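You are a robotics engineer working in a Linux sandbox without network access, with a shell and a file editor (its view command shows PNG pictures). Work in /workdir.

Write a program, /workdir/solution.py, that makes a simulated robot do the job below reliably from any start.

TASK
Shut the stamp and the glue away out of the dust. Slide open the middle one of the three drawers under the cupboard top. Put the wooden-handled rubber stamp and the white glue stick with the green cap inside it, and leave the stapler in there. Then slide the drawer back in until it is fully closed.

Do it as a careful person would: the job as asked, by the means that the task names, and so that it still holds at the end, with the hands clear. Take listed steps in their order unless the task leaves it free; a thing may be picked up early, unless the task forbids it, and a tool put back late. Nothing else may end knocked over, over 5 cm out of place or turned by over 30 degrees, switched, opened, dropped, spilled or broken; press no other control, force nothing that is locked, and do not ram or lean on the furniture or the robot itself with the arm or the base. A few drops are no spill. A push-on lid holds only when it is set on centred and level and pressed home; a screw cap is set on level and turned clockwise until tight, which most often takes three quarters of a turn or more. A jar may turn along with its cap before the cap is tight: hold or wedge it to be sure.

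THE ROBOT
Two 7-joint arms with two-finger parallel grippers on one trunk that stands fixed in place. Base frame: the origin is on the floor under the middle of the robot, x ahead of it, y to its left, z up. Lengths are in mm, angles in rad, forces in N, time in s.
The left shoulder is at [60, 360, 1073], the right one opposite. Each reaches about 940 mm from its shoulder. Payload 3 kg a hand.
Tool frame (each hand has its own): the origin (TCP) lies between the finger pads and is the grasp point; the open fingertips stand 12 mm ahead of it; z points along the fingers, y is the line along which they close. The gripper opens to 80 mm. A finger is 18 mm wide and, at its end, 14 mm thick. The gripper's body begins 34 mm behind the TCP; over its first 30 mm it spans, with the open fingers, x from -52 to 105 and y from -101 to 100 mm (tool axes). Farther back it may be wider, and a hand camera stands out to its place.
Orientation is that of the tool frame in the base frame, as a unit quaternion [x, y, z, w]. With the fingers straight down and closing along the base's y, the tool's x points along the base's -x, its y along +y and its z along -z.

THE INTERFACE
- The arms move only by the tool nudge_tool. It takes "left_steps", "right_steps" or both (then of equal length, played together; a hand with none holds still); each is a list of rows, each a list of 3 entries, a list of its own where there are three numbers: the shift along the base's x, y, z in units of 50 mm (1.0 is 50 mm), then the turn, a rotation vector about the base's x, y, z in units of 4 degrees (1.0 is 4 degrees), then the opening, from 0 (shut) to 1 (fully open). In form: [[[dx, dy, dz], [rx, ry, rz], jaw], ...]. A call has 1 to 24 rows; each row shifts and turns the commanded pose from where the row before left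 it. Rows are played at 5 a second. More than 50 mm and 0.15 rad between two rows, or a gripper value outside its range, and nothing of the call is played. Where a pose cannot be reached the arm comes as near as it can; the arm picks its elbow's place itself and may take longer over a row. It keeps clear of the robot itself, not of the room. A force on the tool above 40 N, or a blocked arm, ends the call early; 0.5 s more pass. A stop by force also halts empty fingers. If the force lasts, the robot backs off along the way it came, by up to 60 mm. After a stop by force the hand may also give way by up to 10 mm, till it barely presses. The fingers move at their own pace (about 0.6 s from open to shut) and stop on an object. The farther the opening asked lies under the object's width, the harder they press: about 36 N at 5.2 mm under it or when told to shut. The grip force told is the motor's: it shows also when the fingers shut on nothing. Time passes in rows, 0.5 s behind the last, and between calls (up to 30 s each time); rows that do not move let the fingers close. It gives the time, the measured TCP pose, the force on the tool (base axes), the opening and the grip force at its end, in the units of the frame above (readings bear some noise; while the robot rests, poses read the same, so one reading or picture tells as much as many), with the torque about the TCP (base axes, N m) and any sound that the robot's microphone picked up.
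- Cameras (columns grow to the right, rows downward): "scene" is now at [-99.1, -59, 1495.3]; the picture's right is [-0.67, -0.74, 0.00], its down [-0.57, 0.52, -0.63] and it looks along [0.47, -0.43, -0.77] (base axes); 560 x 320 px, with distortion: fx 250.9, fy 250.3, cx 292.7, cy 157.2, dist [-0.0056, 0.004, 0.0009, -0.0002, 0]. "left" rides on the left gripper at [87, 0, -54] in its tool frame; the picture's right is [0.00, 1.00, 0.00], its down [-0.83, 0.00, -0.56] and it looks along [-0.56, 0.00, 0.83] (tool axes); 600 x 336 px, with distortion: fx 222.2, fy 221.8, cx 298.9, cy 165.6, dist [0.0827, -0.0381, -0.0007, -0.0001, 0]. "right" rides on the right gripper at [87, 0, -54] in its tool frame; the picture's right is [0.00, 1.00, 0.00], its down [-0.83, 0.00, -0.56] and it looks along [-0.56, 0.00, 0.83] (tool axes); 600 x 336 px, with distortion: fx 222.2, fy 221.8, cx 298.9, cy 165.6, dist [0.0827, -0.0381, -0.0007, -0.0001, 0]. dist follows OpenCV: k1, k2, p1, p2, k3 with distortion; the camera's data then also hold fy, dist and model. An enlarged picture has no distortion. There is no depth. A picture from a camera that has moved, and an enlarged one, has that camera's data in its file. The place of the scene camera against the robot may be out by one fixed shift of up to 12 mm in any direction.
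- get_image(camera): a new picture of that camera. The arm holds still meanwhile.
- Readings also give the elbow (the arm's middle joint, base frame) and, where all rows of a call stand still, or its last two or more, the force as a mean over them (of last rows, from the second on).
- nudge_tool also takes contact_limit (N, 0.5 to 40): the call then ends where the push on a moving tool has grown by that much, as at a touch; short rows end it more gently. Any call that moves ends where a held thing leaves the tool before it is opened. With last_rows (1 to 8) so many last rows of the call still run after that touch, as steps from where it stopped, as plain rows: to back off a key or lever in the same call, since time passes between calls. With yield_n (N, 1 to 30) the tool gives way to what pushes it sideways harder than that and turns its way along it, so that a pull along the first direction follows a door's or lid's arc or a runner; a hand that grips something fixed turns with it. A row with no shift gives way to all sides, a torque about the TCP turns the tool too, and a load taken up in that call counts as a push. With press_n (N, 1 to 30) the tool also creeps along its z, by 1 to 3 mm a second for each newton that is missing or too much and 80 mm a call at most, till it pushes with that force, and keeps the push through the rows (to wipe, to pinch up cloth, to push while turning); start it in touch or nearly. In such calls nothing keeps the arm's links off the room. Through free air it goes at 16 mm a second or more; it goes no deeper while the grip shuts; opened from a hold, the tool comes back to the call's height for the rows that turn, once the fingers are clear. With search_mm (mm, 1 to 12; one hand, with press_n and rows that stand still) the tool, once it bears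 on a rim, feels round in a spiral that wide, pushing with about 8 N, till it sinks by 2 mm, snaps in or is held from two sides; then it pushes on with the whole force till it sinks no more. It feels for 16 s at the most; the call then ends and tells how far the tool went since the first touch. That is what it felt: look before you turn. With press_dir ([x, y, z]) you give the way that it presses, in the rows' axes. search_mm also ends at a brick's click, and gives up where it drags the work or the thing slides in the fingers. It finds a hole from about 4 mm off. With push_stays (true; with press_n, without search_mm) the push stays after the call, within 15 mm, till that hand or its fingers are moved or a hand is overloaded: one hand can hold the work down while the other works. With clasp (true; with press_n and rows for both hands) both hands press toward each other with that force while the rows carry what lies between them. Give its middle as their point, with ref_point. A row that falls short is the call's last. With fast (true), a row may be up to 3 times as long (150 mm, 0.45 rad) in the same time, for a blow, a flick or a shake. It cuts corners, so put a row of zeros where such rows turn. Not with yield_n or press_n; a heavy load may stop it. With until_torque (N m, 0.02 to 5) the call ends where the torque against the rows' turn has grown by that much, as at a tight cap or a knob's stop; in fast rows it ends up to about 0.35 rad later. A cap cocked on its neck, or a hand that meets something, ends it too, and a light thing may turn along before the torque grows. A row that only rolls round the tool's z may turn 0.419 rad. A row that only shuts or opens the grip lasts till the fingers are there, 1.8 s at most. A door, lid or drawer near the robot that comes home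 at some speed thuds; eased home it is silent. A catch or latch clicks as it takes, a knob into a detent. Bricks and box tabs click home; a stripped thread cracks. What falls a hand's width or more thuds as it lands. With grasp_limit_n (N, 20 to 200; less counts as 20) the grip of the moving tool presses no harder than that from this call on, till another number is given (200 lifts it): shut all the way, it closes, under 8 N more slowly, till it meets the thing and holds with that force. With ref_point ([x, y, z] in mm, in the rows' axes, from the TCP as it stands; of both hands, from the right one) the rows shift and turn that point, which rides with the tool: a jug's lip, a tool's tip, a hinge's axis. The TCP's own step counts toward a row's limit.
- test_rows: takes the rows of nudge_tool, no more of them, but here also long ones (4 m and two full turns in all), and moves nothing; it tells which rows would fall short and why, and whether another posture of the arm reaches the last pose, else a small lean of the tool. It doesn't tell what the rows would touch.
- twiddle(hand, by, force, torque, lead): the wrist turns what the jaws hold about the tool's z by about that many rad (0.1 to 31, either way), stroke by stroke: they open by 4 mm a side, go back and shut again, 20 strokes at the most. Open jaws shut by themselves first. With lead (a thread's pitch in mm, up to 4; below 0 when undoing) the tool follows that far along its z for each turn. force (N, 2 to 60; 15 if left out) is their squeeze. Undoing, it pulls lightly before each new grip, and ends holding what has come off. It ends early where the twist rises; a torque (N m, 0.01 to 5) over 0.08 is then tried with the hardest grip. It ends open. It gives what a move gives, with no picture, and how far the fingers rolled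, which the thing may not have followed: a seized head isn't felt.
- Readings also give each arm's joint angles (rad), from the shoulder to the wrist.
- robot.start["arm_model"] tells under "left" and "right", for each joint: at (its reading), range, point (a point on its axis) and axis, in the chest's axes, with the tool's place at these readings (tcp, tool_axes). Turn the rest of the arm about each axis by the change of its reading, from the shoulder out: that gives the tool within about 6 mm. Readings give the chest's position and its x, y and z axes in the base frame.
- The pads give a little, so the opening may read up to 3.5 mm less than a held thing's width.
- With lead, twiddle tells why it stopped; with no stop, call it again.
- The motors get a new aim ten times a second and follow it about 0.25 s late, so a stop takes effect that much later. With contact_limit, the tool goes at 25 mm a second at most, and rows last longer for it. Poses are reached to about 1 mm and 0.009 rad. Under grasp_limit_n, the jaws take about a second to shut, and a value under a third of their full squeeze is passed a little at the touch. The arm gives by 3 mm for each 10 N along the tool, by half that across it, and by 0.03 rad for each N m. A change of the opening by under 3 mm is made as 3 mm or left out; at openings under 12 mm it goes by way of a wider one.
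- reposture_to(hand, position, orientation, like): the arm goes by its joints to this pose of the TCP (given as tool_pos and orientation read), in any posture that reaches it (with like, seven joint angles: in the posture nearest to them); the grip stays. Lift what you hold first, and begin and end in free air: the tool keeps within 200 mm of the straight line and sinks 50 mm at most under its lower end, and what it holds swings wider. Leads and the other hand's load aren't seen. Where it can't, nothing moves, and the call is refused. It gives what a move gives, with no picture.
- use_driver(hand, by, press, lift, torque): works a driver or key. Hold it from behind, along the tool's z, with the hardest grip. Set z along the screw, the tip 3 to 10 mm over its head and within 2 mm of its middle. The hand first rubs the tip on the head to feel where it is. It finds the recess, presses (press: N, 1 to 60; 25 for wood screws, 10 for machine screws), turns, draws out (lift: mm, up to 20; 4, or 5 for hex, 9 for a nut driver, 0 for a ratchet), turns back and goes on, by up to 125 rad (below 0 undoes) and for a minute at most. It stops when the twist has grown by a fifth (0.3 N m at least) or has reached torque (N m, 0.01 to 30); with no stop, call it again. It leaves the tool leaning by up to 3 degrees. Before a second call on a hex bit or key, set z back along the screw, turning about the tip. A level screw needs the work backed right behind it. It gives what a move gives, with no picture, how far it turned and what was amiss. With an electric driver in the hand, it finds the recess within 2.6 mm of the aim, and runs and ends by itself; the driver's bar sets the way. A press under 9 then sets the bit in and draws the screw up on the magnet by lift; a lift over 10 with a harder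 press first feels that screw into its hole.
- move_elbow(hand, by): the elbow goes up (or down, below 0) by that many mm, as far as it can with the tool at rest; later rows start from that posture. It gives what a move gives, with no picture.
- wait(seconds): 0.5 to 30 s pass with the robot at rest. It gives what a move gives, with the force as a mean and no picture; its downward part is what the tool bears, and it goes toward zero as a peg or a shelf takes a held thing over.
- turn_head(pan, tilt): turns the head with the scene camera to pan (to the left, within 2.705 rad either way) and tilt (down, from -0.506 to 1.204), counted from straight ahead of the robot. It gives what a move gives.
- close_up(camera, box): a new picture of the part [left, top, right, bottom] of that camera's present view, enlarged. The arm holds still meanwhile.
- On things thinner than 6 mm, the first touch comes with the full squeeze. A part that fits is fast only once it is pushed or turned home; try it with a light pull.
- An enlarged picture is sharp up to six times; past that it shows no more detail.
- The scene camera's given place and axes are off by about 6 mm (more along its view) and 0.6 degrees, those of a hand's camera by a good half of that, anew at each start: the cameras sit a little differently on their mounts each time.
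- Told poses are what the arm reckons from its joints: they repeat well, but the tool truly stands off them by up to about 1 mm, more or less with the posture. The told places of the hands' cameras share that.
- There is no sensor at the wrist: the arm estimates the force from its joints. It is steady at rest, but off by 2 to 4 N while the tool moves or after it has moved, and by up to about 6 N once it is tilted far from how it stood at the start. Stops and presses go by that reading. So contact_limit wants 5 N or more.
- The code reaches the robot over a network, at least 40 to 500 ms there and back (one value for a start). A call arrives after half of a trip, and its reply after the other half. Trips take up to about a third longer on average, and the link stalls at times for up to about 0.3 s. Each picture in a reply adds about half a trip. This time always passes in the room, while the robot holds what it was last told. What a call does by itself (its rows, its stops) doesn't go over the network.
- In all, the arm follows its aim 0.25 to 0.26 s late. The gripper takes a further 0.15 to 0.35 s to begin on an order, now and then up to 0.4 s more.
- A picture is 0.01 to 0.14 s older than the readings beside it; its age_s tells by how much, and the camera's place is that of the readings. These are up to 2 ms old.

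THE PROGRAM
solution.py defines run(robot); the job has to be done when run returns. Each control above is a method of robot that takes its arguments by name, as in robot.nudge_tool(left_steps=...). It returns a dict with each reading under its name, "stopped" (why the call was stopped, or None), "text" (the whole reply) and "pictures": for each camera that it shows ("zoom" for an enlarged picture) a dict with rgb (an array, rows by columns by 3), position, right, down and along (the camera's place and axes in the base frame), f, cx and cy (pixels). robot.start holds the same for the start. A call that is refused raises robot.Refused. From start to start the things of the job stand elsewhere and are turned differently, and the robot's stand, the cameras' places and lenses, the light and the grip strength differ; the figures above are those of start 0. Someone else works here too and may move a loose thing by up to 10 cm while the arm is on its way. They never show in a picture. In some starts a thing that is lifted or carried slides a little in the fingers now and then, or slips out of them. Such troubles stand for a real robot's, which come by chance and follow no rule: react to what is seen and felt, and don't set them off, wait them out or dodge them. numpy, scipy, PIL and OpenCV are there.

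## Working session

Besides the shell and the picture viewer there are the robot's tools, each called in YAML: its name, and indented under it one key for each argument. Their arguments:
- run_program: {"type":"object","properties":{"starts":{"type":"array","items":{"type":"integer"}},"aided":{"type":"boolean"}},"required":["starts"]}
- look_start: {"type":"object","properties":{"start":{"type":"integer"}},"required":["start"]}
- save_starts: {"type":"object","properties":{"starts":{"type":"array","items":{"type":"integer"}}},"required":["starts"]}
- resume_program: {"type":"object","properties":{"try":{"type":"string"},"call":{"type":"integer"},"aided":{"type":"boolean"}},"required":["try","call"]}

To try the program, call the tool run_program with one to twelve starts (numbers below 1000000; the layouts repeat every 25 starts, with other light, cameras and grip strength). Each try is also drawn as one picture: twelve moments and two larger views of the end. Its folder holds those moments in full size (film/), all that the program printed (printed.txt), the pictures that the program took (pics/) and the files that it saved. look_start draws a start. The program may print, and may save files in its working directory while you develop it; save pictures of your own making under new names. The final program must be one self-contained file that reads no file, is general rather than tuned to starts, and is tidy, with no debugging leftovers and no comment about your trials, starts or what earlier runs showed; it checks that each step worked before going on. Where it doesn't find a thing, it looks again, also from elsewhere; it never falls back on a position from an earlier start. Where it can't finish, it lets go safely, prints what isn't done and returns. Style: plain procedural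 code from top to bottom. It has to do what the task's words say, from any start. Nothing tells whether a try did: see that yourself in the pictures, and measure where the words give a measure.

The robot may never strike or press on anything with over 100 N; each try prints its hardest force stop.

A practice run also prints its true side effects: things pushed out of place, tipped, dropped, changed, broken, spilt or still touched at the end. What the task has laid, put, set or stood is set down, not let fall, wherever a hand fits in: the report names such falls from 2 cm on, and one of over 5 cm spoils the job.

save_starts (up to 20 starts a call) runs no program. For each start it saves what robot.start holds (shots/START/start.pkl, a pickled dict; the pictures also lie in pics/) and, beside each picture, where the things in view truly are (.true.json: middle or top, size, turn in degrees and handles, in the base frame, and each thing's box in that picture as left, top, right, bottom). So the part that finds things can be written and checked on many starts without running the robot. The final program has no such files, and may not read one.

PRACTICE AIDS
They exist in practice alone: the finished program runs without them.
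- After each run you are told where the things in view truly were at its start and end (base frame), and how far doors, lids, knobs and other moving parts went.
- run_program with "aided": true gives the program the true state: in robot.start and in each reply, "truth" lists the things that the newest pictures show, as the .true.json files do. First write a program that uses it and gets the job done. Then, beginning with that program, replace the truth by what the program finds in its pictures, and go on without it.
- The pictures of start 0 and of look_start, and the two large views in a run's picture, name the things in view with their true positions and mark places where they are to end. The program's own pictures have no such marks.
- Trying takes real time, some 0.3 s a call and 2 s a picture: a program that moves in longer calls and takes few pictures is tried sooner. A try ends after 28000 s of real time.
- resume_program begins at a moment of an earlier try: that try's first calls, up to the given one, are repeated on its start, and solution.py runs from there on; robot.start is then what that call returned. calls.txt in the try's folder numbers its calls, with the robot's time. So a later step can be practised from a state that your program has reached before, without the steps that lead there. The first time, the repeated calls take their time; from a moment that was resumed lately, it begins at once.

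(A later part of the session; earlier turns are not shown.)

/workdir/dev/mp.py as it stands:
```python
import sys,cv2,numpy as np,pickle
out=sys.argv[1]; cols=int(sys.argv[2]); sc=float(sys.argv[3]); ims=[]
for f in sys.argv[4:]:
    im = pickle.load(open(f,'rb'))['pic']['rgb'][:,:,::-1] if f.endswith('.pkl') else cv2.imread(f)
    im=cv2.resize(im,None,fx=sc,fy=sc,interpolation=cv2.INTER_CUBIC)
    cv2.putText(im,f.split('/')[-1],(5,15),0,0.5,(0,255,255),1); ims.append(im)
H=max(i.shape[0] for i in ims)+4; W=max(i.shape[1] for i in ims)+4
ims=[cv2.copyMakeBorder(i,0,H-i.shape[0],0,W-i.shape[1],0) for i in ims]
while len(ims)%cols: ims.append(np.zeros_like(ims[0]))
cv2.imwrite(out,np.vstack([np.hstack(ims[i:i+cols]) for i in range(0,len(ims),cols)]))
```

View /workdir/dev/a.png

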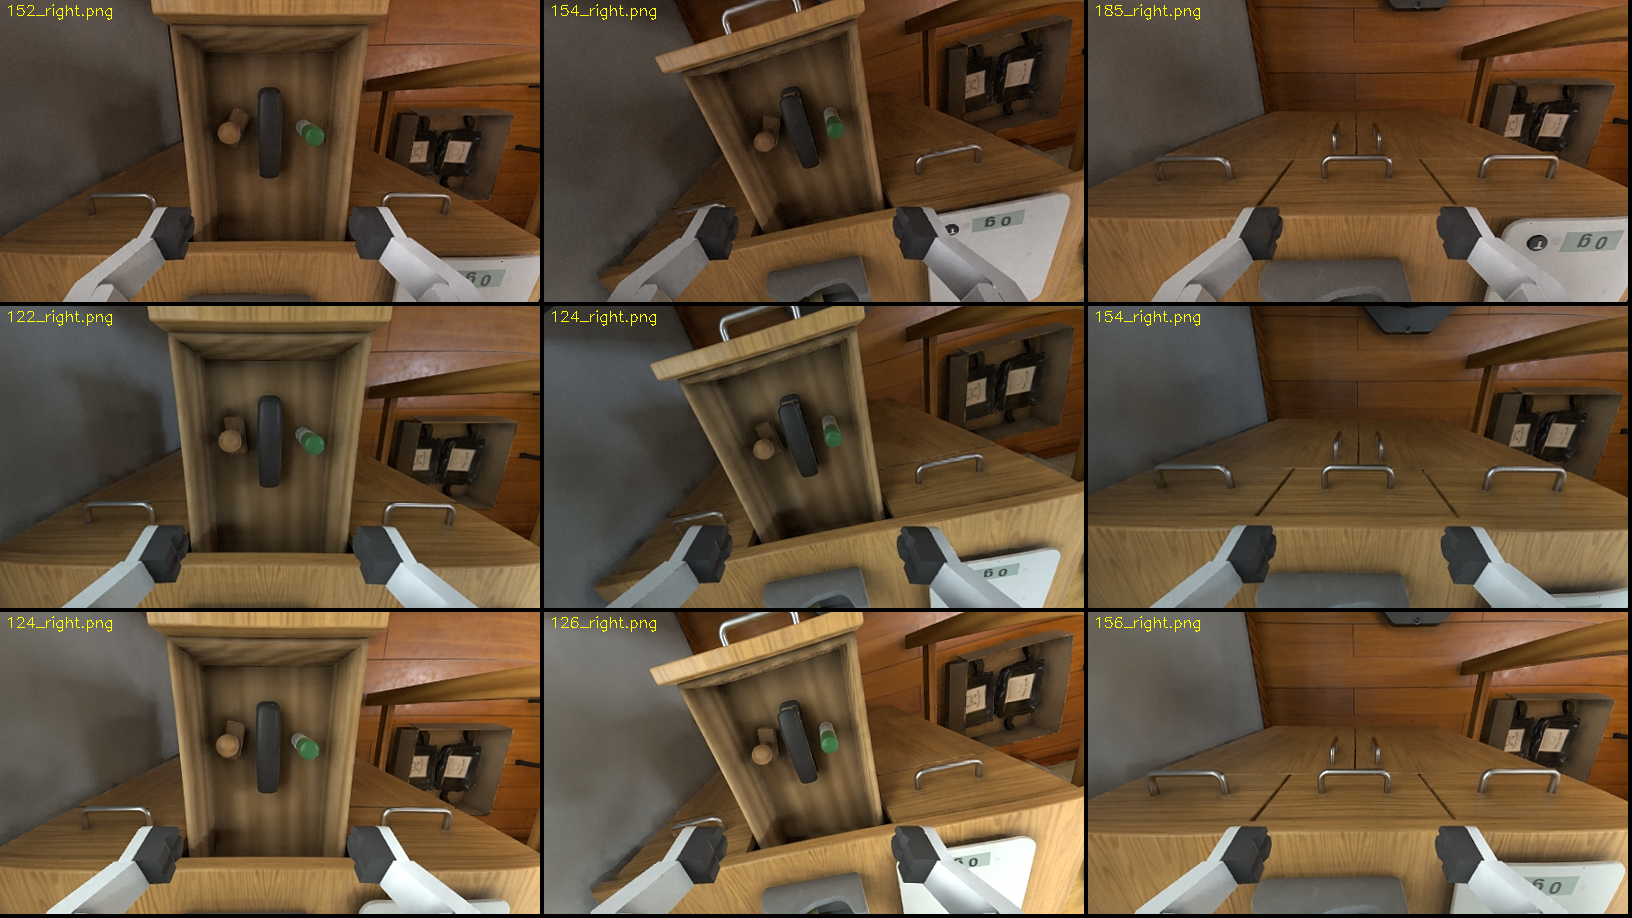

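View /workdir/runs/042_start182/film.png

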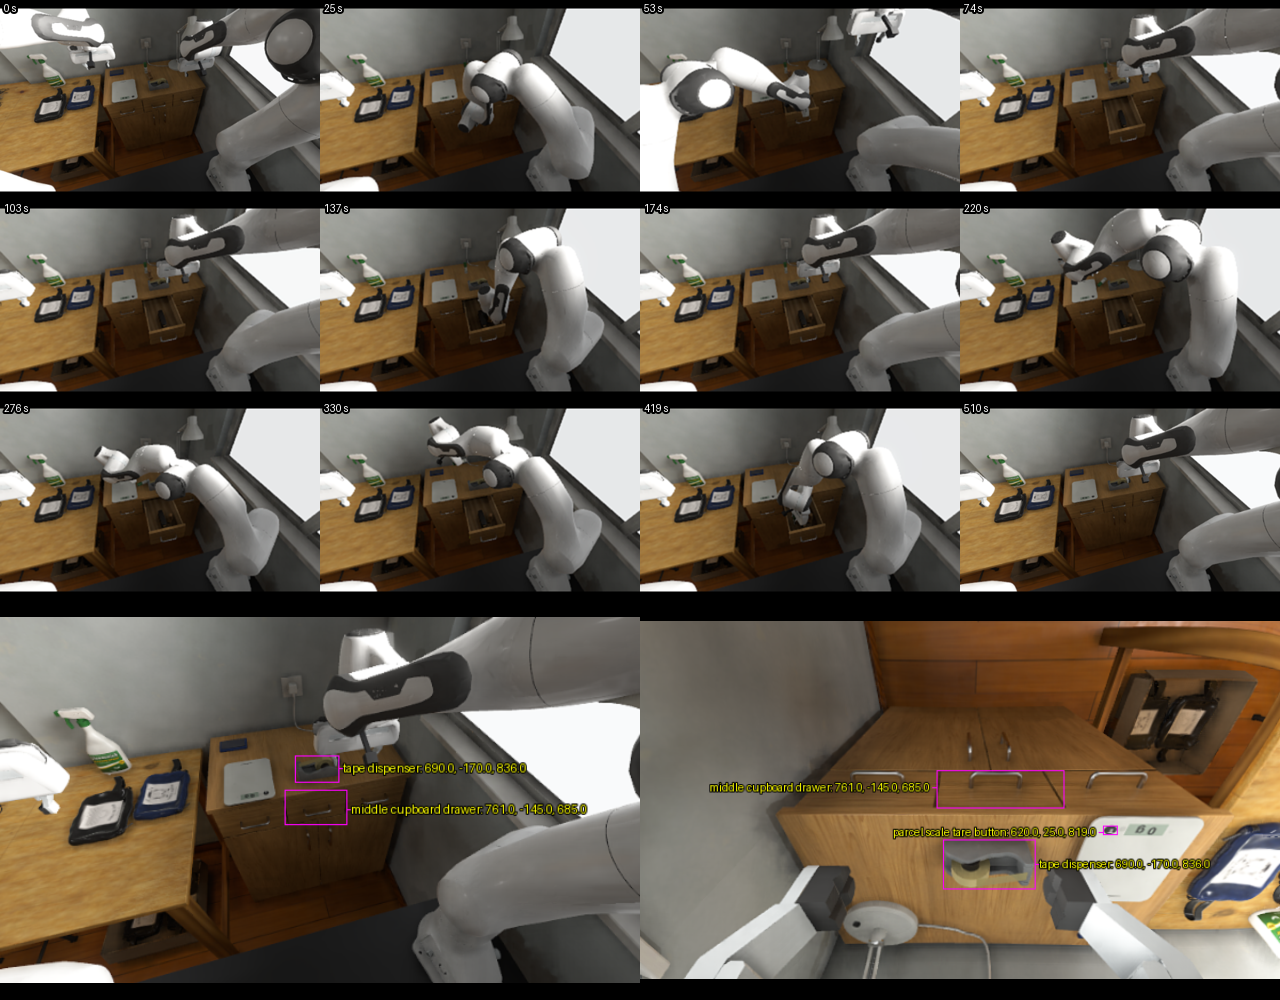

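```bash
cd /workdir && ls runs/042_start182/pics/*right.png | xargs -n1 basename | tr '\n' ' '; echo; python3 dev/mp.py dev/a.png 6 0.48 $(ls runs/042_start182/pics/*right.png | sed -n '9,44p'); ls runs/042_start177/pics/*right.png | xargs -n1 basename | tr '\n' ' '; python3 dev/mp.py dev/b.png 6 0.48 $(ls runs/042_start177/pics/*right.png | sed -n '5,28p')
```

```text
000_right.png 006_right.png 008_right.png 009_right.png 046_right.png 048_right.png 054_right.png 056_right.png 059_right.png 061_right.png 068_right.png 070_right.png 086_right.png 088_right.png 093_right.png 095_right.png 098_right.png 100_right.png 107_right.png 109_right.png 121_right.png 123_right.png 125_right.png 128_right.png 133_right.png 135_right.png 146_right.png 148_right.png 151_right.png 153_right.png 158_right.png 160_right.png 170_right.png 172_right.png 174_right.png 176_right.png 181_right.png 183_right.png 200_right.png 202_right.png 205_right.png 207_right.png 212_right.png 215_right.png 229_right.png 231_right.png 261_right.png 
000_right.png 006_right.png 008_right.png 009_right.png 046_right.png 049_right.png 054_right.png 056_right.png 059_right.png 061_right.png 067_right.png 069_right.png 085_right.png 087_right.png 092_right.png 094_right.png 097_right.png 099_right.png 106_right.png 108_right.png 123_right.png 125_right.png 128_right.png 130_right.png 136_right.png 138_right.png 152_right.png 154_right.png 185_right.png 
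```

View /workdir/dev/a.png

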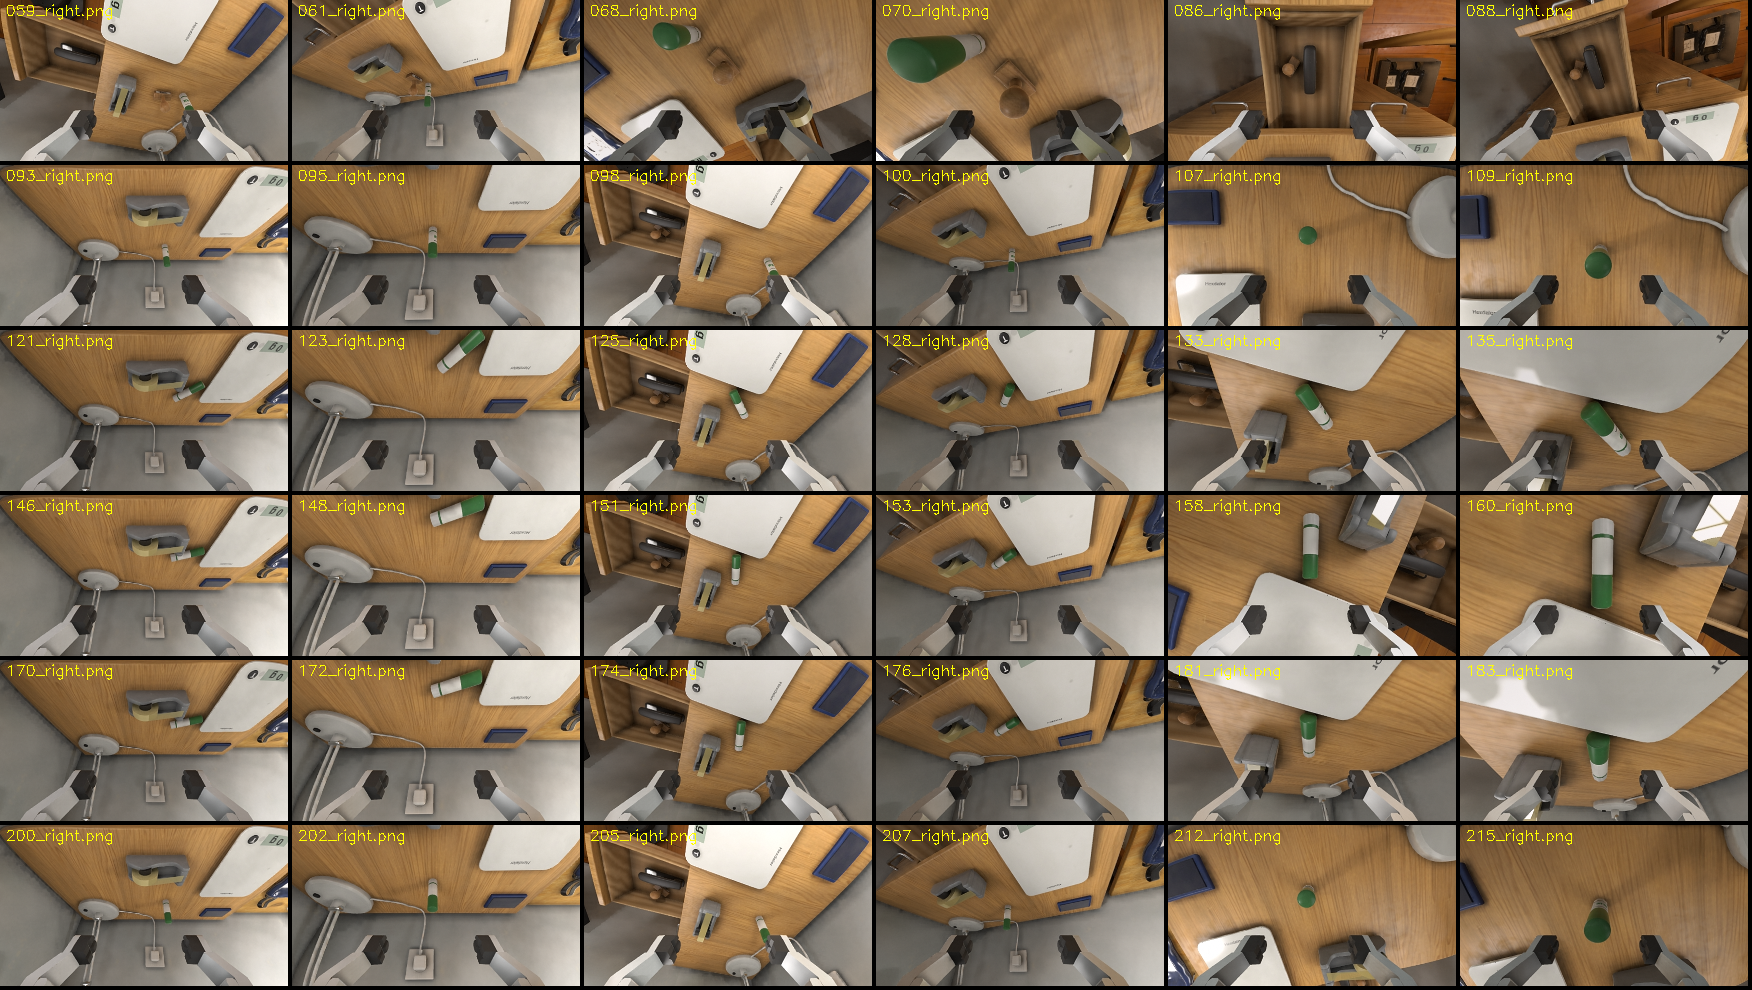

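View /workdir/dev/b.png

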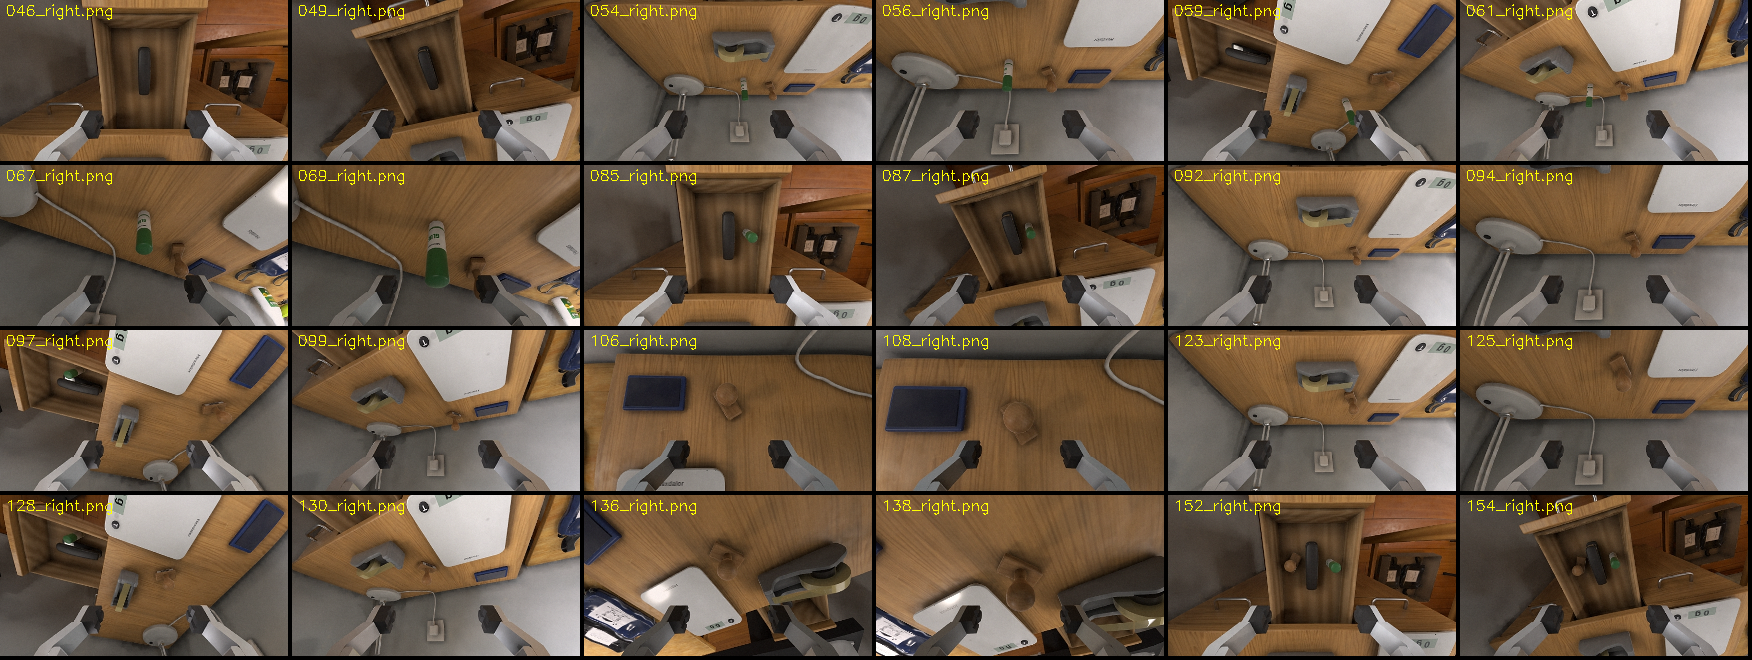

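```bash
cd /workdir && sed -n '88,112p' runs/042_start182/calls.txt; ls runs/042_start182; cat runs/042_start182/pics/109_right.json | head -40 | tr -d '\n '
```

```text
88 196.2 s nudge_tool
89 199.0 s nudge_tool
90 200.5 s nudge_tool
91 201.3 s nudge_tool
92 206.8 s nudge_tool
93 207.8 s reposture_to
94 209.8 s nudge_tool
95 210.0 s get_image
96 212.2 s nudge_tool
97 212.3 s get_image
98 216.5 s nudge_tool
99 216.6 s get_image
100 219.7 s nudge_tool
101 219.8 s get_image
102 224.0 s nudge_tool
103 225.2 s reposture_to
104 231.3 s nudge_tool
105 231.4 s get_image
106 234.6 s nudge_tool
107 234.7 s get_image
108 236.9 s nudge_tool
109 239.1 s nudge_tool
110 241.3 s nudge_tool
111 242.6 s nudge_tool
112 244.0 s nudge_tool
calls.txt
film
film.png
pics
printed.txt
solution.py
{"position":[923.9,-107.2,994.3],"right":[0.0014,-1.0,0.0033],"down":[-0.9975,-0.0011,0.0718],"along":[-0.0718,-0.0034,-0.9975],"f":222.2,"cx":298.9,"cy":165.6,"fy":221.8,"dist":[0.0827,-0.0381,-0.0007,-0.0001,0],"model":"radial","age_s":0.033}
```

run_program:
  starts: [187,188,189,190,191,192,193,194,195,196,197,198]
  aided: false

```text
start 187: the program ran to its end; ended at 333 s after 150 calls; force stops 0; side effects: none; picture: runs/043_start187/film.png
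truly, at the start (base frame, mm): middle cupboard drawer middle [711.0, -295.0, 685.0], slid to 0.0 (shut 0.0, open 290.0); rubber stamp middle [936.0, -251.0, 839.0], turned 68.0 degrees; glue stick middle [719.0, -262.0, 848.0], turned 68.0 degrees; parcel scale tare button middle [552.0, -125.0, 819.0], slid to -0.0 (shut 0.0, open 2.0); parcel scale middle [638.0, -70.0, 809.0], turned -90.0 degrees; tape dispenser middle [640.0, -320.0, 836.0], turned -90.0 degrees; left cupboard drawer middle [709.0, -61.0, 685.0], slid to 0.0 (shut 0.0, open 290.0); ink pad middle [900.0, -20.0, 807.0], turned -90.0 degrees; owl pouch middle [727.0, 236.0, 759.0], its own corners [[614.0, 318.0, 762.0], [609.0, 172.0, 766.0], [649.0, 147.0, 761.0], [914.0, 231.0, 762.0]], 98% lying open
truly, at the end (base frame, mm): middle cupboard drawer middle [711.0, -295.0, 685.0], slid to -0.0 (shut 0.0, open 290.0); rubber stamp middle [708.0, -239.0, 688.0], turned 23.0 degrees; glue stick middle [707.0, -353.0, 697.0], turned 143.0 degrees; parcel scale tare button middle [552.0, -125.0, 819.0], slid to -0.0 (shut 0.0, open 2.0); tape dispenser middle [640.0, -320.0, 836.0], turned -90.0 degrees; parcel scale middle [638.0, -70.0, 809.0], turned -90.0 degrees
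truly, parts that move: middle cupboard drawer slides from 0 (shut) to 290 (open) mm: 0 at the start, 0 to 279.5 on the way, -0 at the end; parcel scale tare button slides from 0 (shut) to 2 (open) mm: -0 at the start, -0 to -0 on the way, -0 at the end; left cupboard drawer slides from 0 (shut) to 290 (open) mm: 0 at the start, 0 to 0 on the way, 0 at the end; right cupboard drawer slides from 0 (shut) to 290 (open) mm: 0 at the start, 0 to 0 on the way, 0 at the end; left cupboard door turns from 0 (shut) to 90 (open) degrees: 0 at the start, 0 to 0 on the way, 0 at the end; right cupboard door turns from 0 (shut) to 90 (open) degrees: 0 at the start, 0 to 0 on the way, 0 at the end; stapler arm turns from 0 (shut) to 9 (open) degrees: -0 at the start, -0 to -0 on the way, -0 at the end; desk lamp switch slides from 0 (shut) to 2 (open) mm: -0 at the start, -0 to -0 on the way, -0 at the end

start 188: the program ran to its end; ended at 299 s after 126 calls; force stops 0; side effects: none; picture: runs/043_start188/film.png
truly, at the start (base frame, mm): middle cupboard drawer middle [711.0, -245.0, 685.0], slid to 0.0 (shut 0.0, open 290.0); rubber stamp middle [753.0, -172.0, 839.0], turned 144.0 degrees; glue stick middle [678.0, -143.0, 848.0], turned -59.0 degrees; parcel scale tare button middle [604.0, -12.0, 819.0], slid to -0.0 (shut 0.0, open 2.0); parcel scale middle [690.0, 43.0, 809.0], turned -90.0 degrees; tape dispenser middle [640.0, -270.0, 836.0], turned -90.0 degrees; left cupboard drawer middle [709.0, -11.0, 685.0], slid to 0.0 (shut 0.0, open 290.0); owl pouch middle [727.0, 286.0, 759.0], its own corners [[614.0, 368.0, 762.0], [609.0, 222.0, 766.0], [649.0, 197.0, 761.0], [914.0, 281.0, 762.0]], 98% lying open
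truly, at the end (base frame, mm): middle cupboard drawer middle [711.0, -245.0, 685.0], slid to -0.0 (shut 0.0, open 290.0); glue stick middle [705.0, -303.0, 697.0], turned -74.0 degrees; tape dispenser middle [640.0, -270.0, 836.0], turned -90.0 degrees; parcel scale tare button middle [604.0, -12.0, 819.0], slid to -0.0 (shut 0.0, open 2.0); parcel scale middle [690.0, 43.0, 809.0], turned -90.0 degrees
truly, parts that move: middle cupboard drawer slides from 0 (shut) to 290 (open) mm: 0 at the start, 0 to 278.9 on the way, -0 at the end; parcel scale tare button slides from 0 (shut) to 2 (open) mm: -0 at the start, -0 to -0 on the way, -0 at the end; left cupboard drawer slides from 0 (shut) to 290 (open) mm: 0 at the start, 0 to 0 on the way, 0 at the end; right cupboard drawer slides from 0 (shut) to 290 (open) mm: 0 at the start, 0 to 0 on the way, 0 at the end; left cupboard door turns from 0 (shut) to 90 (open) degrees: 0 at the start, 0 to 0 on the way, 0 at the end; right cupboard door turns from 0 (shut) to 90 (open) degrees: 0 at the start, 0 to 0 on the way, 0 at the end; stapler arm turns from 0 (shut) to 9 (open) degrees: -0 at the start, -0 to -0 on the way, -0 at the end; desk lamp switch slides from 0 (shut) to 2 (open) mm: -0 at the start, -0 to -0 on the way, -0 at the end

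start 189: the program ran to its end; ended at 283 s after 126 calls; force stops 0; side effects: none; picture: runs/043_start189/film.png
truly, at the start (base frame, mm): middle cupboard drawer middle [711.0, -295.0, 685.0], slid to 0.0 (shut 0.0, open 290.0); rubber stamp middle [812.0, -311.0, 839.0], turned -11.0 degrees; glue stick middle [864.0, -417.0, 848.0], turned 90.0 degrees; parcel scale tare button middle [575.0, -125.0, 819.0], slid to -0.0 (shut 0.0, open 2.0); parcel scale middle [661.0, -70.0, 809.0], turned -90.0 degrees; tape dispenser middle [640.0, -320.0, 836.0], turned -90.0 degrees; left cupboard drawer middle [709.0, -61.0, 685.0], slid to 0.0 (shut 0.0, open 290.0)
truly, at the end (base frame, mm): middle cupboard drawer middle [711.0, -295.0, 685.0], slid to -0.0 (shut 0.0, open 290.0); glue stick middle [704.0, -355.0, 697.0], turned 59.0 degrees; parcel scale tare button middle [575.0, -125.0, 819.0], slid to -0.0 (shut 0.0, open 2.0); tape dispenser middle [640.0, -320.0, 836.0], turned -90.0 degrees; parcel scale middle [661.0, -70.0, 809.0], turned -90.0 degrees
truly, parts that move: middle cupboard drawer slides from 0 (shut) to 290 (open) mm: 0 at the start, 0 to 276.8 on the way, -0 at the end; parcel scale tare button slides from 0 (shut) to 2 (open) mm: -0 at the start, -0 to -0 on the way, -0 at the end; left cupboard drawer slides from 0 (shut) to 290 (open) mm: 0 at the start, 0 to 0 on the way, 0 at the end; right cupboard drawer slides from 0 (shut) to 290 (open) mm: 0 at the start, 0 to 0 on the way, 0 at the end; left cupboard door turns from 0 (shut) to 90 (open) degrees: 0 at the start, 0 to 0 on the way, 0 at the end; right cupboard door turns from 0 (shut) to 90 (open) degrees: 0 at the start, 0 to 0 on the way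, 0 at the end; stapler arm turns from 0 (shut) to 9 (open) degrees: -0 at the start, -0 to -0 on the way, -0 at the end; desk lamp switch slides from 0 (shut) to 2 (open) mm: -0 at the start, -0 to -0 on the way, -0 at the end

start 190: the program ran to its end; ended at 230 s after 100 calls; force stops 0; side effects: none; picture: runs/043_start190/film.png
truly, at the start (base frame, mm): middle cupboard drawer middle [861.0, -245.0, 685.0], slid to 0.0 (shut 0.0, open 290.0); rubber stamp middle [902.0, -256.0, 839.0], turned -72.0 degrees; glue stick middle [768.0, -153.0, 848.0], turned -109.0 degrees; parcel scale tare button middle [754.0, -12.0, 819.0], slid to -0.0 (shut 0.0, open 2.0); parcel scale middle [840.0, 43.0, 809.0], turned -90.0 degrees; tape dispenser middle [790.0, -270.0, 836.0], turned -90.0 degrees; left cupboard drawer middle [859.0, -12.0, 685.0], slid to 0.0 (shut 0.0, open 290.0)
truly, at the end (base frame, mm): middle cupboard drawer middle [861.0, -245.0, 685.0], slid to -0.0 (shut 0.0, open 290.0); rubber stamp middle [843.0, -303.0, 688.0], turned -146.0 degrees; glue stick middle [856.0, -186.0, 697.0], turned -124.0 degrees; tape dispenser middle [790.0, -270.0, 836.0], turned -90.0 degrees; parcel scale tare button middle [754.0, -12.0, 819.0], slid to -0.0 (shut 0.0, open 2.0)
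truly, parts that move: middle cupboard drawer slides from 0 (shut) to 290 (open) mm: 0 at the start, 0 to 276.3 on the way, -0 at the end; parcel scale tare button slides from 0 (shut) to 2 (open) mm: -0 at the start, -0 to -0 on the way, -0 at the end; left cupboard drawer slides from 0 (shut) to 290 (open) mm: 0 at the start, 0 to 0 on the way, 0 at the end; right cupboard drawer slides from 0 (shut) to 290 (open) mm: 0 at the start, 0 to 0 on the way, 0 at the end; left cupboard door turns from 0 (shut) to 90 (open) degrees: 0 at the start, 0 to 0 on the way, 0 at the end; right cupboard door turns from 0 (shut) to 90 (open) degrees: 0 at the start, 0 to 0 on the way, 0 at the end; stapler arm turns from 0 (shut) to 9 (open) degrees: -0 at the start, -0 to -0 on the way, -0 at the end; desk lamp switch slides from 0 (shut) to 2 (open) mm: -0 at the start, -0 to -0 on the way, -0 at the end

start 191: the program ran to its end; ended at 249 s after 106 calls; force stops 0; side effects: none; picture: runs/043_start191/film.png
truly, at the start (base frame, mm): middle cupboard drawer middle [811.0, -195.0, 685.0], slid to 0.0 (shut 0.0, open 290.0); rubber stamp middle [834.0, -73.0, 839.0], turned 157.0 degrees; glue stick middle [705.0, -88.0, 848.0], turned -178.0 degrees; tape dispenser middle [740.0, -220.0, 836.0], turned -90.0 degrees; parcel scale tare button middle [704.0, 38.0, 819.0], slid to -0.0 (shut 0.0, open 2.0)
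truly, at the end (base frame, mm): middle cupboard drawer middle [811.0, -195.0, 685.0], slid to -0.0 (shut 0.0, open 290.0); rubber stamp middle [802.0, -136.0, 688.0], turned -143.0 degrees; glue stick middle [804.0, -252.0, 697.0], turned -178.0 degrees; tape dispenser middle [740.0, -220.0, 836.0], turned -90.0 degrees; parcel scale tare button middle [704.0, 38.0, 819.0], slid to -0.0 (shut 0.0, open 2.0)
truly, parts that move: middle cupboard drawer slides from 0 (shut) to 290 (open) mm: 0 at the start, 0 to 275.2 on the way, -0 at the end; parcel scale tare button slides from 0 (shut) to 2 (open) mm: -0 at the start, -0 to -0 on the way, -0 at the end; left cupboard drawer slides from 0 (shut) to 290 (open) mm: 0 at the start, 0 to 0 on the way, 0 at the end; right cupboard drawer slides from 0 (shut) to 290 (open) mm: 0 at the start, 0 to 0 on the way, 0 at the end; left cupboard door turns from 0 (shut) to 90 (open) degrees: 0 at the start, 0 to 0 on the way, 0 at the end; right cupboard door turns from 0 (shut) to 90 (open) degrees: 0 at the start, 0 to 0 on the way, 0 at the end; stapler arm turns from 0 (shut) to 9 (open) degrees: -0 at the start, -0 to -0 on the way, -0 at the end; desk lamp switch slides from 0 (shut) to 2 (open) mm: -0 at the start, -0 to -0 on the way, -0 at the end

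start 192: the program ran to its end; ended at 344 s after 154 calls; force stops 0; side effects: none; picture: runs/043_start192/film.png
truly, at the start (base frame, mm): middle cupboard drawer middle [761.0, -245.0, 685.0], slid to 0.0 (shut 0.0, open 290.0); rubber stamp middle [918.0, -75.0, 839.0], turned 140.0 degrees; glue stick middle [772.0, -370.0, 848.0], turned -95.0 degrees; parcel scale tare button middle [654.0, -122.0, 819.0], slid to -0.0 (shut 0.0, open 2.0); parcel scale middle [740.0, -67.0, 809.0], turned -90.0 degrees; tape dispenser middle [690.0, -270.0, 836.0], turned -90.0 degrees; left cupboard drawer middle [759.0, -11.0, 685.0], slid to 0.0 (shut 0.0, open 290.0)
truly, at the end (base frame, mm): middle cupboard drawer middle [761.0, -245.0, 685.0], slid to 0.0 (shut 0.0, open 290.0); rubber stamp middle [757.0, -305.0, 688.0], turned 20.0 degrees; glue stick middle [754.0, -189.0, 697.0], turned 54.0 degrees; parcel scale tare button middle [654.0, -122.0, 819.0], slid to -0.0 (shut 0.0, open 2.0); tape dispenser middle [690.0, -270.0, 836.0], turned -90.0 degrees; parcel scale middle [740.0, -67.0, 809.0], turned -90.0 degrees
truly, parts that move: middle cupboard drawer slides from 0 (shut) to 290 (open) mm: 0 at the start, 0 to 280.8 on the way, 0 at the end; parcel scale tare button slides from 0 (shut) to 2 (open) mm: -0 at the start, -0 to -0 on the way, -0 at the end; left cupboard drawer slides from 0 (shut) to 290 (open) mm: 0 at the start, 0 to 0 on the way, 0 at the end; right cupboard drawer slides from 0 (shut) to 290 (open) mm: 0 at the start, 0 to 0 on the way, 0 at the end; left cupboard door turns from 0 (shut) to 90 (open) degrees: 0 at the start, 0 to 0 on the way, 0 at the end; right cupboard door turns from 0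 (shut) to 90 (open) degrees: 0 at the start, 0 to 0 on the way, 0 at the end; stapler arm turns from 0 (shut) to 9 (open) degrees: -0 at the start, -0 to -0 on the way, -0 at the end; desk lamp switch slides from 0 (shut) to 2 (open) mm: -0 at the start, -0 to -0 on the way, -0 at the end

start 193: the program ran to its end; ended at 336 s after 128 calls; force stops 0; side effects: none; picture: runs/043_start193/film.png
truly, at the start (base frame, mm): middle cupboard drawer middle [761.0, -195.0, 685.0], slid to 0.0 (shut 0.0, open 290.0); rubber stamp middle [865.0, -109.0, 839.0], turned -93.0 degrees; glue stick middle [771.0, -228.0, 848.0], turned 78.0 degrees; parcel scale tare button middle [695.0, -25.0, 819.0], slid to -0.0 (shut 0.0, open 2.0); parcel scale middle [781.0, 30.0, 809.0], turned -90.0 degrees; tape dispenser middle [690.0, -220.0, 836.0], turned -90.0 degrees; owl pouch middle [777.0, 336.0, 759.0], its own corners [[664.0, 418.0, 762.0], [659.0, 272.0, 766.0], [699.0, 247.0, 761.0], [964.0, 331.0, 762.0]], 98% lying open; ink pad middle [950.0, 80.0, 807.0], turned -90.0 degrees; left cupboard drawer middle [759.0, 38.0, 685.0], slid to 0.0 (shut 0.0, open 290.0)
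truly, at the end (base frame, mm): middle cupboard drawer middle [761.0, -195.0, 685.0], slid to -0.0 (shut 0.0, open 290.0); rubber stamp middle [755.0, -142.0, 688.0], turned 27.0 degrees; glue stick middle [757.0, -254.0, 697.0], turned -12.0 degrees; tape dispenser middle [690.0, -220.0, 836.0], turned -90.0 degrees; parcel scale tare button middle [695.0, -25.0, 819.0], slid to -0.0 (shut 0.0, open 2.0)
truly, parts that move: middle cupboard drawer slides from 0 (shut) to 290 (open) mm: 0 at the start, 0 to 276.3 on the way, -0 at the end; parcel scale tare button slides from 0 (shut) to 2 (open) mm: -0 at the start, -0 to -0 on the way, -0 at the end; left cupboard drawer slides from 0 (shut) to 290 (open) mm: 0 at the start, 0 to 0 on the way, 0 at the end; right cupboard drawer slides from 0 (shut) to 290 (open) mm: 0 at the start, 0 to 0 on the way, 0 at the end; left cupboard door turns from 0 (shut) to 90 (open) degrees: 0 at the start, 0 to 0 on the way, 0 at the end; right cupboard door turns from 0 (shut) to 90 (open) degrees: 0 at the start, 0 to 0 on the way, 0 at the end; stapler arm turns from 0 (shut) to 9 (open) degrees: -0 at the start, -0 to -0 on the way, -0 at the end; desk lamp switch slides from 0 (shut) to 2 (open) mm: -0 at the start, -0 to -0 on the way, -0 at the end

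start 194: the program ran to its end; ended at 328 s after 127 calls; force stops 0; side effects: none; picture: runs/043_start194/film.png
truly, at the start (base frame, mm): middle cupboard drawer middle [711.0, -145.0, 685.0], slid to 0.0 (shut 0.0, open 290.0); rubber stamp middle [797.0, -161.0, 839.0], turned -92.0 degrees; glue stick middle [745.0, -101.0, 848.0], turned 65.0 degrees; parcel scale tare button middle [639.0, 25.0, 819.0], slid to -0.0 (shut 0.0, open 2.0); tape dispenser middle [640.0, -170.0, 836.0], turned -90.0 degrees; parcel scale middle [725.0, 80.0, 809.0], turned -90.0 degrees; left cupboard drawer middle [709.0, 89.0, 685.0], slid to 0.0 (shut 0.0, open 290.0)
truly, at the end (base frame, mm): middle cupboard drawer middle [711.0, -145.0, 685.0], slid to 0.0 (shut 0.0, open 290.0); rubber stamp middle [706.0, -88.0, 688.0], turned -92.0 degrees; glue stick middle [706.0, -204.0, 697.0], turned 19.0 degrees; tape dispenser middle [640.0, -170.0, 836.0], turned -90.0 degrees; parcel scale tare button middle [639.0, 25.0, 819.0], slid to -0.0 (shut 0.0, open 2.0)
truly, parts that move: middle cupboard drawer slides from 0 (shut) to 290 (open) mm: 0 at the start, 0 to 281.8 on the way, 0 at the end; parcel scale tare button slides from 0 (shut) to 2 (open) mm: -0 at the start, -0 to -0 on the way, -0 at the end; left cupboard drawer slides from 0 (shut) to 290 (open) mm: 0 at the start, 0 to 0 on the way, 0 at the end; right cupboard drawer slides from 0 (shut) to 290 (open) mm: 0 at the start, 0 to 0 on the way, 0 at the end; left cupboard door turns from 0 (shut) to 90 (open) degrees: 0 at the start, 0 to 0 on the way, 0 at the end; right cupboard door turns from 0 (shut) to 90 (open) degrees: 0 at the start, 0 to 0 on the way, 0 at the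 end; stapler arm turns from 0 (shut) to 9 (open) degrees: -0 at the start, -0 to -0 on the way, -0 at the end; desk lamp switch slides from 0 (shut) to 2 (open) mm: -0 at the start, -0 to -0 on the way, -0 at the end

start 195: the program ran to its end; ended at 315 s after 126 calls; force stops 0; side effects: none; picture: runs/043_start195/film.png
truly, at the start (base frame, mm): middle cupboard drawer middle [711.0, -195.0, 685.0], slid to 0.0 (shut 0.0, open 290.0); rubber stamp middle [893.0, -72.0, 839.0], turned -101.0 degrees; glue stick middle [817.0, -297.0, 848.0], turned -28.0 degrees; parcel scale tare button middle [564.0, -25.0, 819.0], slid to -0.0 (shut 0.0, open 2.0); parcel scale middle [650.0, 30.0, 809.0], turned -90.0 degrees; tape dispenser middle [640.0, -220.0, 836.0], turned -90.0 degrees; left cupboard drawer middle [709.0, 39.0, 685.0], slid to 0.0 (shut 0.0, open 290.0); ink pad middle [900.0, 80.0, 807.0], turned -90.0 degrees; desk lamp plug middle [992.0, -200.0, 980.0], turned -90.0 degrees
truly, at the end (base frame, mm): middle cupboard drawer middle [711.0, -195.0, 685.0], slid to -0.0 (shut 0.0, open 290.0); rubber stamp middle [720.0, -253.0, 688.0], turned -176.0 degrees; glue stick middle [705.0, -138.0, 697.0], turned 107.0 degrees; tape dispenser middle [640.0, -220.0, 836.0], turned -90.0 degrees; parcel scale tare button middle [564.0, -25.0, 819.0], slid to -0.0 (shut 0.0, open 2.0); parcel scale middle [650.0, 30.0, 809.0], turned -90.0 degrees
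truly, parts that move: middle cupboard drawer slides from 0 (shut) to 290 (open) mm: 0 at the start, 0 to 277.1 on the way, -0 at the end; parcel scale tare button slides from 0 (shut) to 2 (open) mm: -0 at the start, -0 to -0 on the way, -0 at the end; left cupboard drawer slides from 0 (shut) to 290 (open) mm: 0 at the start, 0 to 0 on the way, 0 at the end; right cupboard drawer slides from 0 (shut) to 290 (open) mm: 0 at the start, 0 to 0 on the way, 0 at the end; left cupboard door turns from 0 (shut) to 90 (open) degrees: 0 at the start, 0 to 0 on the way, 0 at the end; right cupboard door turns from 0 (shut) to 90 (open) degrees: 0 at the start, 0 to 0 on the way, 0 at the end; stapler arm turns from 0 (shut) to 9 (open) degrees: -0 at the start, -0 to -0 on the way, -0 at the end; desk lamp switch slides from 0 (shut) to 2 (open) mm: -0 at the start, -0 to -0 on the way, -0 at the end

start 196: the program ran to its end; ended at 284 s after 128 calls; force stops 0; side effects: none; picture: runs/043_start196/film.png
truly, at the start (base frame, mm): middle cupboard drawer middle [711.0, -245.0, 685.0], slid to 0.0 (shut 0.0, open 290.0); rubber stamp middle [899.0, -81.0, 839.0], turned 58.0 degrees; glue stick middle [706.0, -317.0, 848.0], turned 29.0 degrees; parcel scale middle [690.0, -63.0, 809.0], turned -90.0 degrees; parcel scale tare button middle [604.0, -118.0, 819.0], slid to -0.0 (shut 0.0, open 2.0); tape dispenser middle [640.0, -270.0, 836.0], turned -90.0 degrees; ink pad middle [900.0, 30.0, 807.0], turned -90.0 degrees; left cupboard drawer middle [709.0, -11.0, 685.0], slid to 0.0 (shut 0.0, open 290.0); owl pouch middle [727.0, 286.0, 759.0], its own corners [[614.0, 368.0, 762.0], [609.0, 222.0, 766.0], [649.0, 197.0, 761.0],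 [914.0, 281.0, 762.0]], 98% lying open; desk lamp plug middle [992.0, -250.0, 980.0], turned -90.0 degrees; desk lamp middle [781.0, -500.0, 1028.0], turned -90.0 degrees; right cupboard drawer middle [709.0, -479.0, 685.0], slid to 0.0 (shut 0.0, open 290.0)
truly, at the end (base frame, mm): middle cupboard drawer middle [711.0, -245.0, 685.0], slid to -0.0 (shut 0.0, open 290.0); rubber stamp middle [689.0, -187.0, 688.0], turned 167.0 degrees; glue stick middle [705.0, -305.0, 697.0], turned 119.0 degrees; parcel scale tare button middle [604.0, -118.0, 819.0], slid to -0.0 (shut 0.0, open 2.0); tape dispenser middle [640.0, -270.0, 836.0], turned -90.0 degrees; parcel scale middle [690.0, -63.0, 809.0], turned -90.0 degrees
truly, parts that move: middle cupboard drawer slides from 0 (shut) to 290 (open) mm: 0 at the start, 0 to 277.7 on the way, -0 at the end; parcel scale tare button slides from 0 (shut) to 2 (open) mm: -0 at the start, -0 to -0 on the way, -0 at the end; left cupboard drawer slides from 0 (shut) to 290 (open) mm: 0 at the start, 0 to 0 on the way, 0 at the end; right cupboard drawer slides from 0 (shut) to 290 (open) mm: 0 at the start, 0 to 0 on the way, 0 at the end; left cupboard door turns from 0 (shut) to 90 (open) degrees: 0 at the start, 0 to 0 on the way, 0 at the end; right cupboard door turns from 0 (shut) to 90 (open) degrees: 0 at the start, 0 to 0 on the way, 0 at the end; stapler arm turns from 0 (shut) to 9 (open) degrees: -0 at the start, -0 to -0 on the way, -0 at the end; desk lamp switch slides from 0 (shut) to 2 (open) mm: -0 at the start, -0 to -0 on the way, -0 at the end

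start 197: the program ran to its end; ended at 306 s after 127 calls; force stops 0; side effects: none; picture: runs/043_start197/film.png
truly, at the start (base frame, mm): middle cupboard drawer middle [711.0, -245.0, 685.0], slid to 0.0 (shut 0.0, open 290.0); rubber stamp middle [715.0, -356.0, 839.0], turned 174.0 degrees; glue stick middle [629.0, -137.0, 848.0], turned -9.0 degrees; parcel scale middle [633.0, -20.0, 809.0], turned -90.0 degrees; parcel scale tare button middle [547.0, -75.0, 819.0], slid to -0.0 (shut 0.0, open 2.0); tape dispenser middle [640.0, -270.0, 836.0], turned -90.0 degrees; left cupboard drawer middle [709.0, -11.0, 685.0], slid to 0.0 (shut 0.0, open 290.0); ink pad middle [900.0, 30.0, 807.0], turned -90.0 degrees
truly, at the end (base frame, mm): middle cupboard drawer middle [711.0, -245.0, 685.0], slid to -0.0 (shut 0.0, open 290.0); rubber stamp middle [707.0, -185.0, 688.0], turned -21.0 degrees; glue stick middle [705.0, -303.0, 697.0], turned -9.0 degrees; parcel scale tare button middle [547.0, -75.0, 819.0], slid to -0.0 (shut 0.0, open 2.0); tape dispenser middle [640.0, -270.0, 836.0], turned -90.0 degrees; parcel scale middle [633.0, -20.0, 809.0], turned -90.0 degrees
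truly, parts that move: middle cupboard drawer slides from 0 (shut) to 290 (open) mm: 0 at the start, 0 to 278.6 on the way, -0 at the end; parcel scale tare button slides from 0 (shut) to 2 (open) mm: -0 at the start, -0 to -0 on the way, -0 at the end; left cupboard drawer slides from 0 (shut) to 290 (open) mm: 0 at the start, 0 to 0 on the way, 0 at the end; right cupboard drawer slides from 0 (shut) to 290 (open) mm: 0 at the start, 0 to 0 on the way, 0 at the end; left cupboard door turns from 0 (shut) to 90 (open) degrees: 0 at the start, 0 to 0 on the way, 0 at the end; right cupboard door turns from 0 (shut) to 90 (open) degrees: 0 at the start, 0 to 0 on the way, 0 at the end; stapler arm turns from 0 (shut) to 9 (open) degrees: -0 at the start, -0 to -0 on the way, -0 at the end; desk lamp switch slides from 0 (shut) to 2 (open) mm: -0 at the start, -0 to -0 on the way, -0 at the end

start 198: the program ran to its end; ended at 237 s after 104 calls; force stops 0; side effects: none; picture: runs/043_start198/film.png
truly, at the start (base frame, mm): middle cupboard drawer middle [811.0, -195.0, 685.0], slid to 0.0 (shut 0.0, open 290.0); rubber stamp middle [802.0, -65.0, 839.0], turned -154.0 degrees; glue stick middle [772.0, -335.0, 848.0], turned -26.0 degrees; parcel scale tare button middle [704.0, 6.0, 819.0], slid to -0.0 (shut 0.0, open 2.0); parcel scale middle [790.0, 61.0, 809.0], turned -90.0 degrees; tape dispenser middle [740.0, -220.0, 836.0], turned -90.0 degrees; left cupboard drawer middle [809.0, 39.0, 685.0], slid to 0.0 (shut 0.0, open 290.0)
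truly, at the end (base frame, mm): middle cupboard drawer middle [811.0, -195.0, 685.0], slid to -0.0 (shut 0.0, open 290.0); rubber stamp middle [802.0, -252.0, 688.0], turned 176.0 degrees; glue stick middle [802.0, -136.0, 697.0], turned 138.0 degrees; tape dispenser middle [740.0, -220.0, 836.0], turned -90.0 degrees; parcel scale tare button middle [704.0, 6.0, 819.0], slid to -0.0 (shut 0.0, open 2.0)
truly, parts that move: middle cupboard drawer slides from 0 (shut) to 290 (open) mm: 0 at the start, 0 to 275.3 on the way, -0 at the end; parcel scale tare button slides from 0 (shut) to 2 (open) mm: -0 at the start, -0 to -0 on the way, -0 at the end; left cupboard drawer slides from 0 (shut) to 290 (open) mm: 0 at the start, 0 to 0 on the way, 0 at the end; right cupboard drawer slides from 0 (shut) to 290 (open) mm: 0 at the start, 0 to 0 on the way, 0 at the end; left cupboard door turns from 0 (shut) to 90 (open) degrees: 0 at the start, 0 to 0 on the way, 0 at the end; right cupboard door turns from 0 (shut) to 90 (open) degrees: 0 at the start, 0 to 0 on the way, 0 at the end; stapler arm turns from 0 (shut) to 9 (open) degrees: -0 at the start, -0 to -0 on the way, -0 at the end; desk lamp switch slides from 0 (shut) to 2 (open) mm: -0 at the start, -0 to -0 on the way, -0 at the end
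```

run_program:
  starts: [199]
  aided: false

```text
start 199: the program ran to its end; ended at 298 s after 127 calls; force stops 0; side effects: none; picture: runs/044_start199/film.png
truly, at the start (base frame, mm): middle cupboard drawer middle [661.0, -195.0, 685.0], slid to 0.0 (shut 0.0, open 290.0); rubber stamp middle [799.0, -157.0, 839.0], turned -101.0 degrees; glue stick middle [717.0, -255.0, 848.0], turned 71.0 degrees; parcel scale tare button middle [514.0, -25.0, 819.0], slid to -0.0 (shut 0.0, open 2.0); parcel scale middle [600.0, 30.0, 809.0], turned -90.0 degrees; desk lamp middle [731.0, -450.0, 1028.0], turned -90.0 degrees; tape dispenser middle [590.0, -220.0, 836.0], turned -90.0 degrees; desk lamp switch middle [803.0, -497.0, 822.0], slid to -0.0 (shut 0.0, open 2.0); left cupboard drawer middle [659.0, 39.0, 685.0], slid to 0.0 (shut 0.0, open 290.0); ink pad middle [850.0, 80.0, 807.0], turned -90.0 degrees; right cupboard drawer middle [659.0, -429.0, 685.0], slid to 0.0 (shut 0.0, open 290.0)
truly, at the end (base frame, mm): middle cupboard drawer middle [661.0, -195.0, 685.0], slid to -0.0 (shut 0.0, open 290.0); rubber stamp middle [655.0, -135.0, 688.0], turned -25.0 degrees; glue stick middle [654.0, -253.0, 697.0], turned 71.0 degrees; tape dispenser middle [590.0, -220.0, 836.0], turned -90.0 degrees; parcel scale tare button middle [514.0, -25.0, 819.0], slid to -0.0 (shut 0.0, open 2.0); parcel scale middle [600.0, 30.0, 809.0], turned -90.0 degrees; desk lamp middle [731.0, -450.0, 1028.0], turned -90.0 degrees
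truly, parts that move: middle cupboard drawer slides from 0 (shut) to 290 (open) mm: 0 at the start, 0 to 277.1 on the way, -0 at the end; parcel scale tare button slides from 0 (shut) to 2 (open) mm: -0 at the start, -0 to -0 on the way, -0 at the end; desk lamp switch slides from 0 (shut) to 2 (open) mm: -0 at the start, -0 to -0 on the way, -0 at the end; left cupboard drawer slides from 0 (shut) to 290 (open) mm: 0 at the start, 0 to 0 on the way, 0 at the end; right cupboard drawer slides from 0 (shut) to 290 (open) mm: 0 at the start, 0 to 0 on the way, 0 at the end; left cupboard door turns from 0 (shut) to 90 (open) degrees: 0 at the start, 0 to 0 on the way, 0 at the end; right cupboard door turns from 0 (shut) to 90 (open) degrees: 0 at the start, 0 to 0 on the way, 0 at the end; stapler arm turns from 0 (shut) to 9 (open) degrees: -0 at the start, -0 to -0 on the way, -0 at the end
```

```bash
cd /workdir && for s in 187 188 189 190 191 192 193 194 195 196 197 198; do echo "$s: printed=[$(cat runs/043_start$s/printed.txt)] $(ls runs/043_start$s/pics/*.png | wc -l)"; done; python3 dev/mp.py dev/a.png 6 0.48 $(ls runs/043_start188/pics/*right.png | tail -3) $(ls runs/043_start189/pics/*right.png | tail -3) $(ls runs/043_start187/pics/*right.png | sed -n '15,26p') $(ls runs/043_start192/pics/*right.png | sed -n '15,26p')
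```

```text
187: printed=[] 31
188: printed=[] 25
189: printed=[] 25
190: printed=[] 23
191: printed=[] 25
192: printed=[] 31
193: printed=[] 25
194: printed=[] 25
195: printed=[] 25
196: printed=[] 25
197: printed=[] 25
198: printed=[] 25
```

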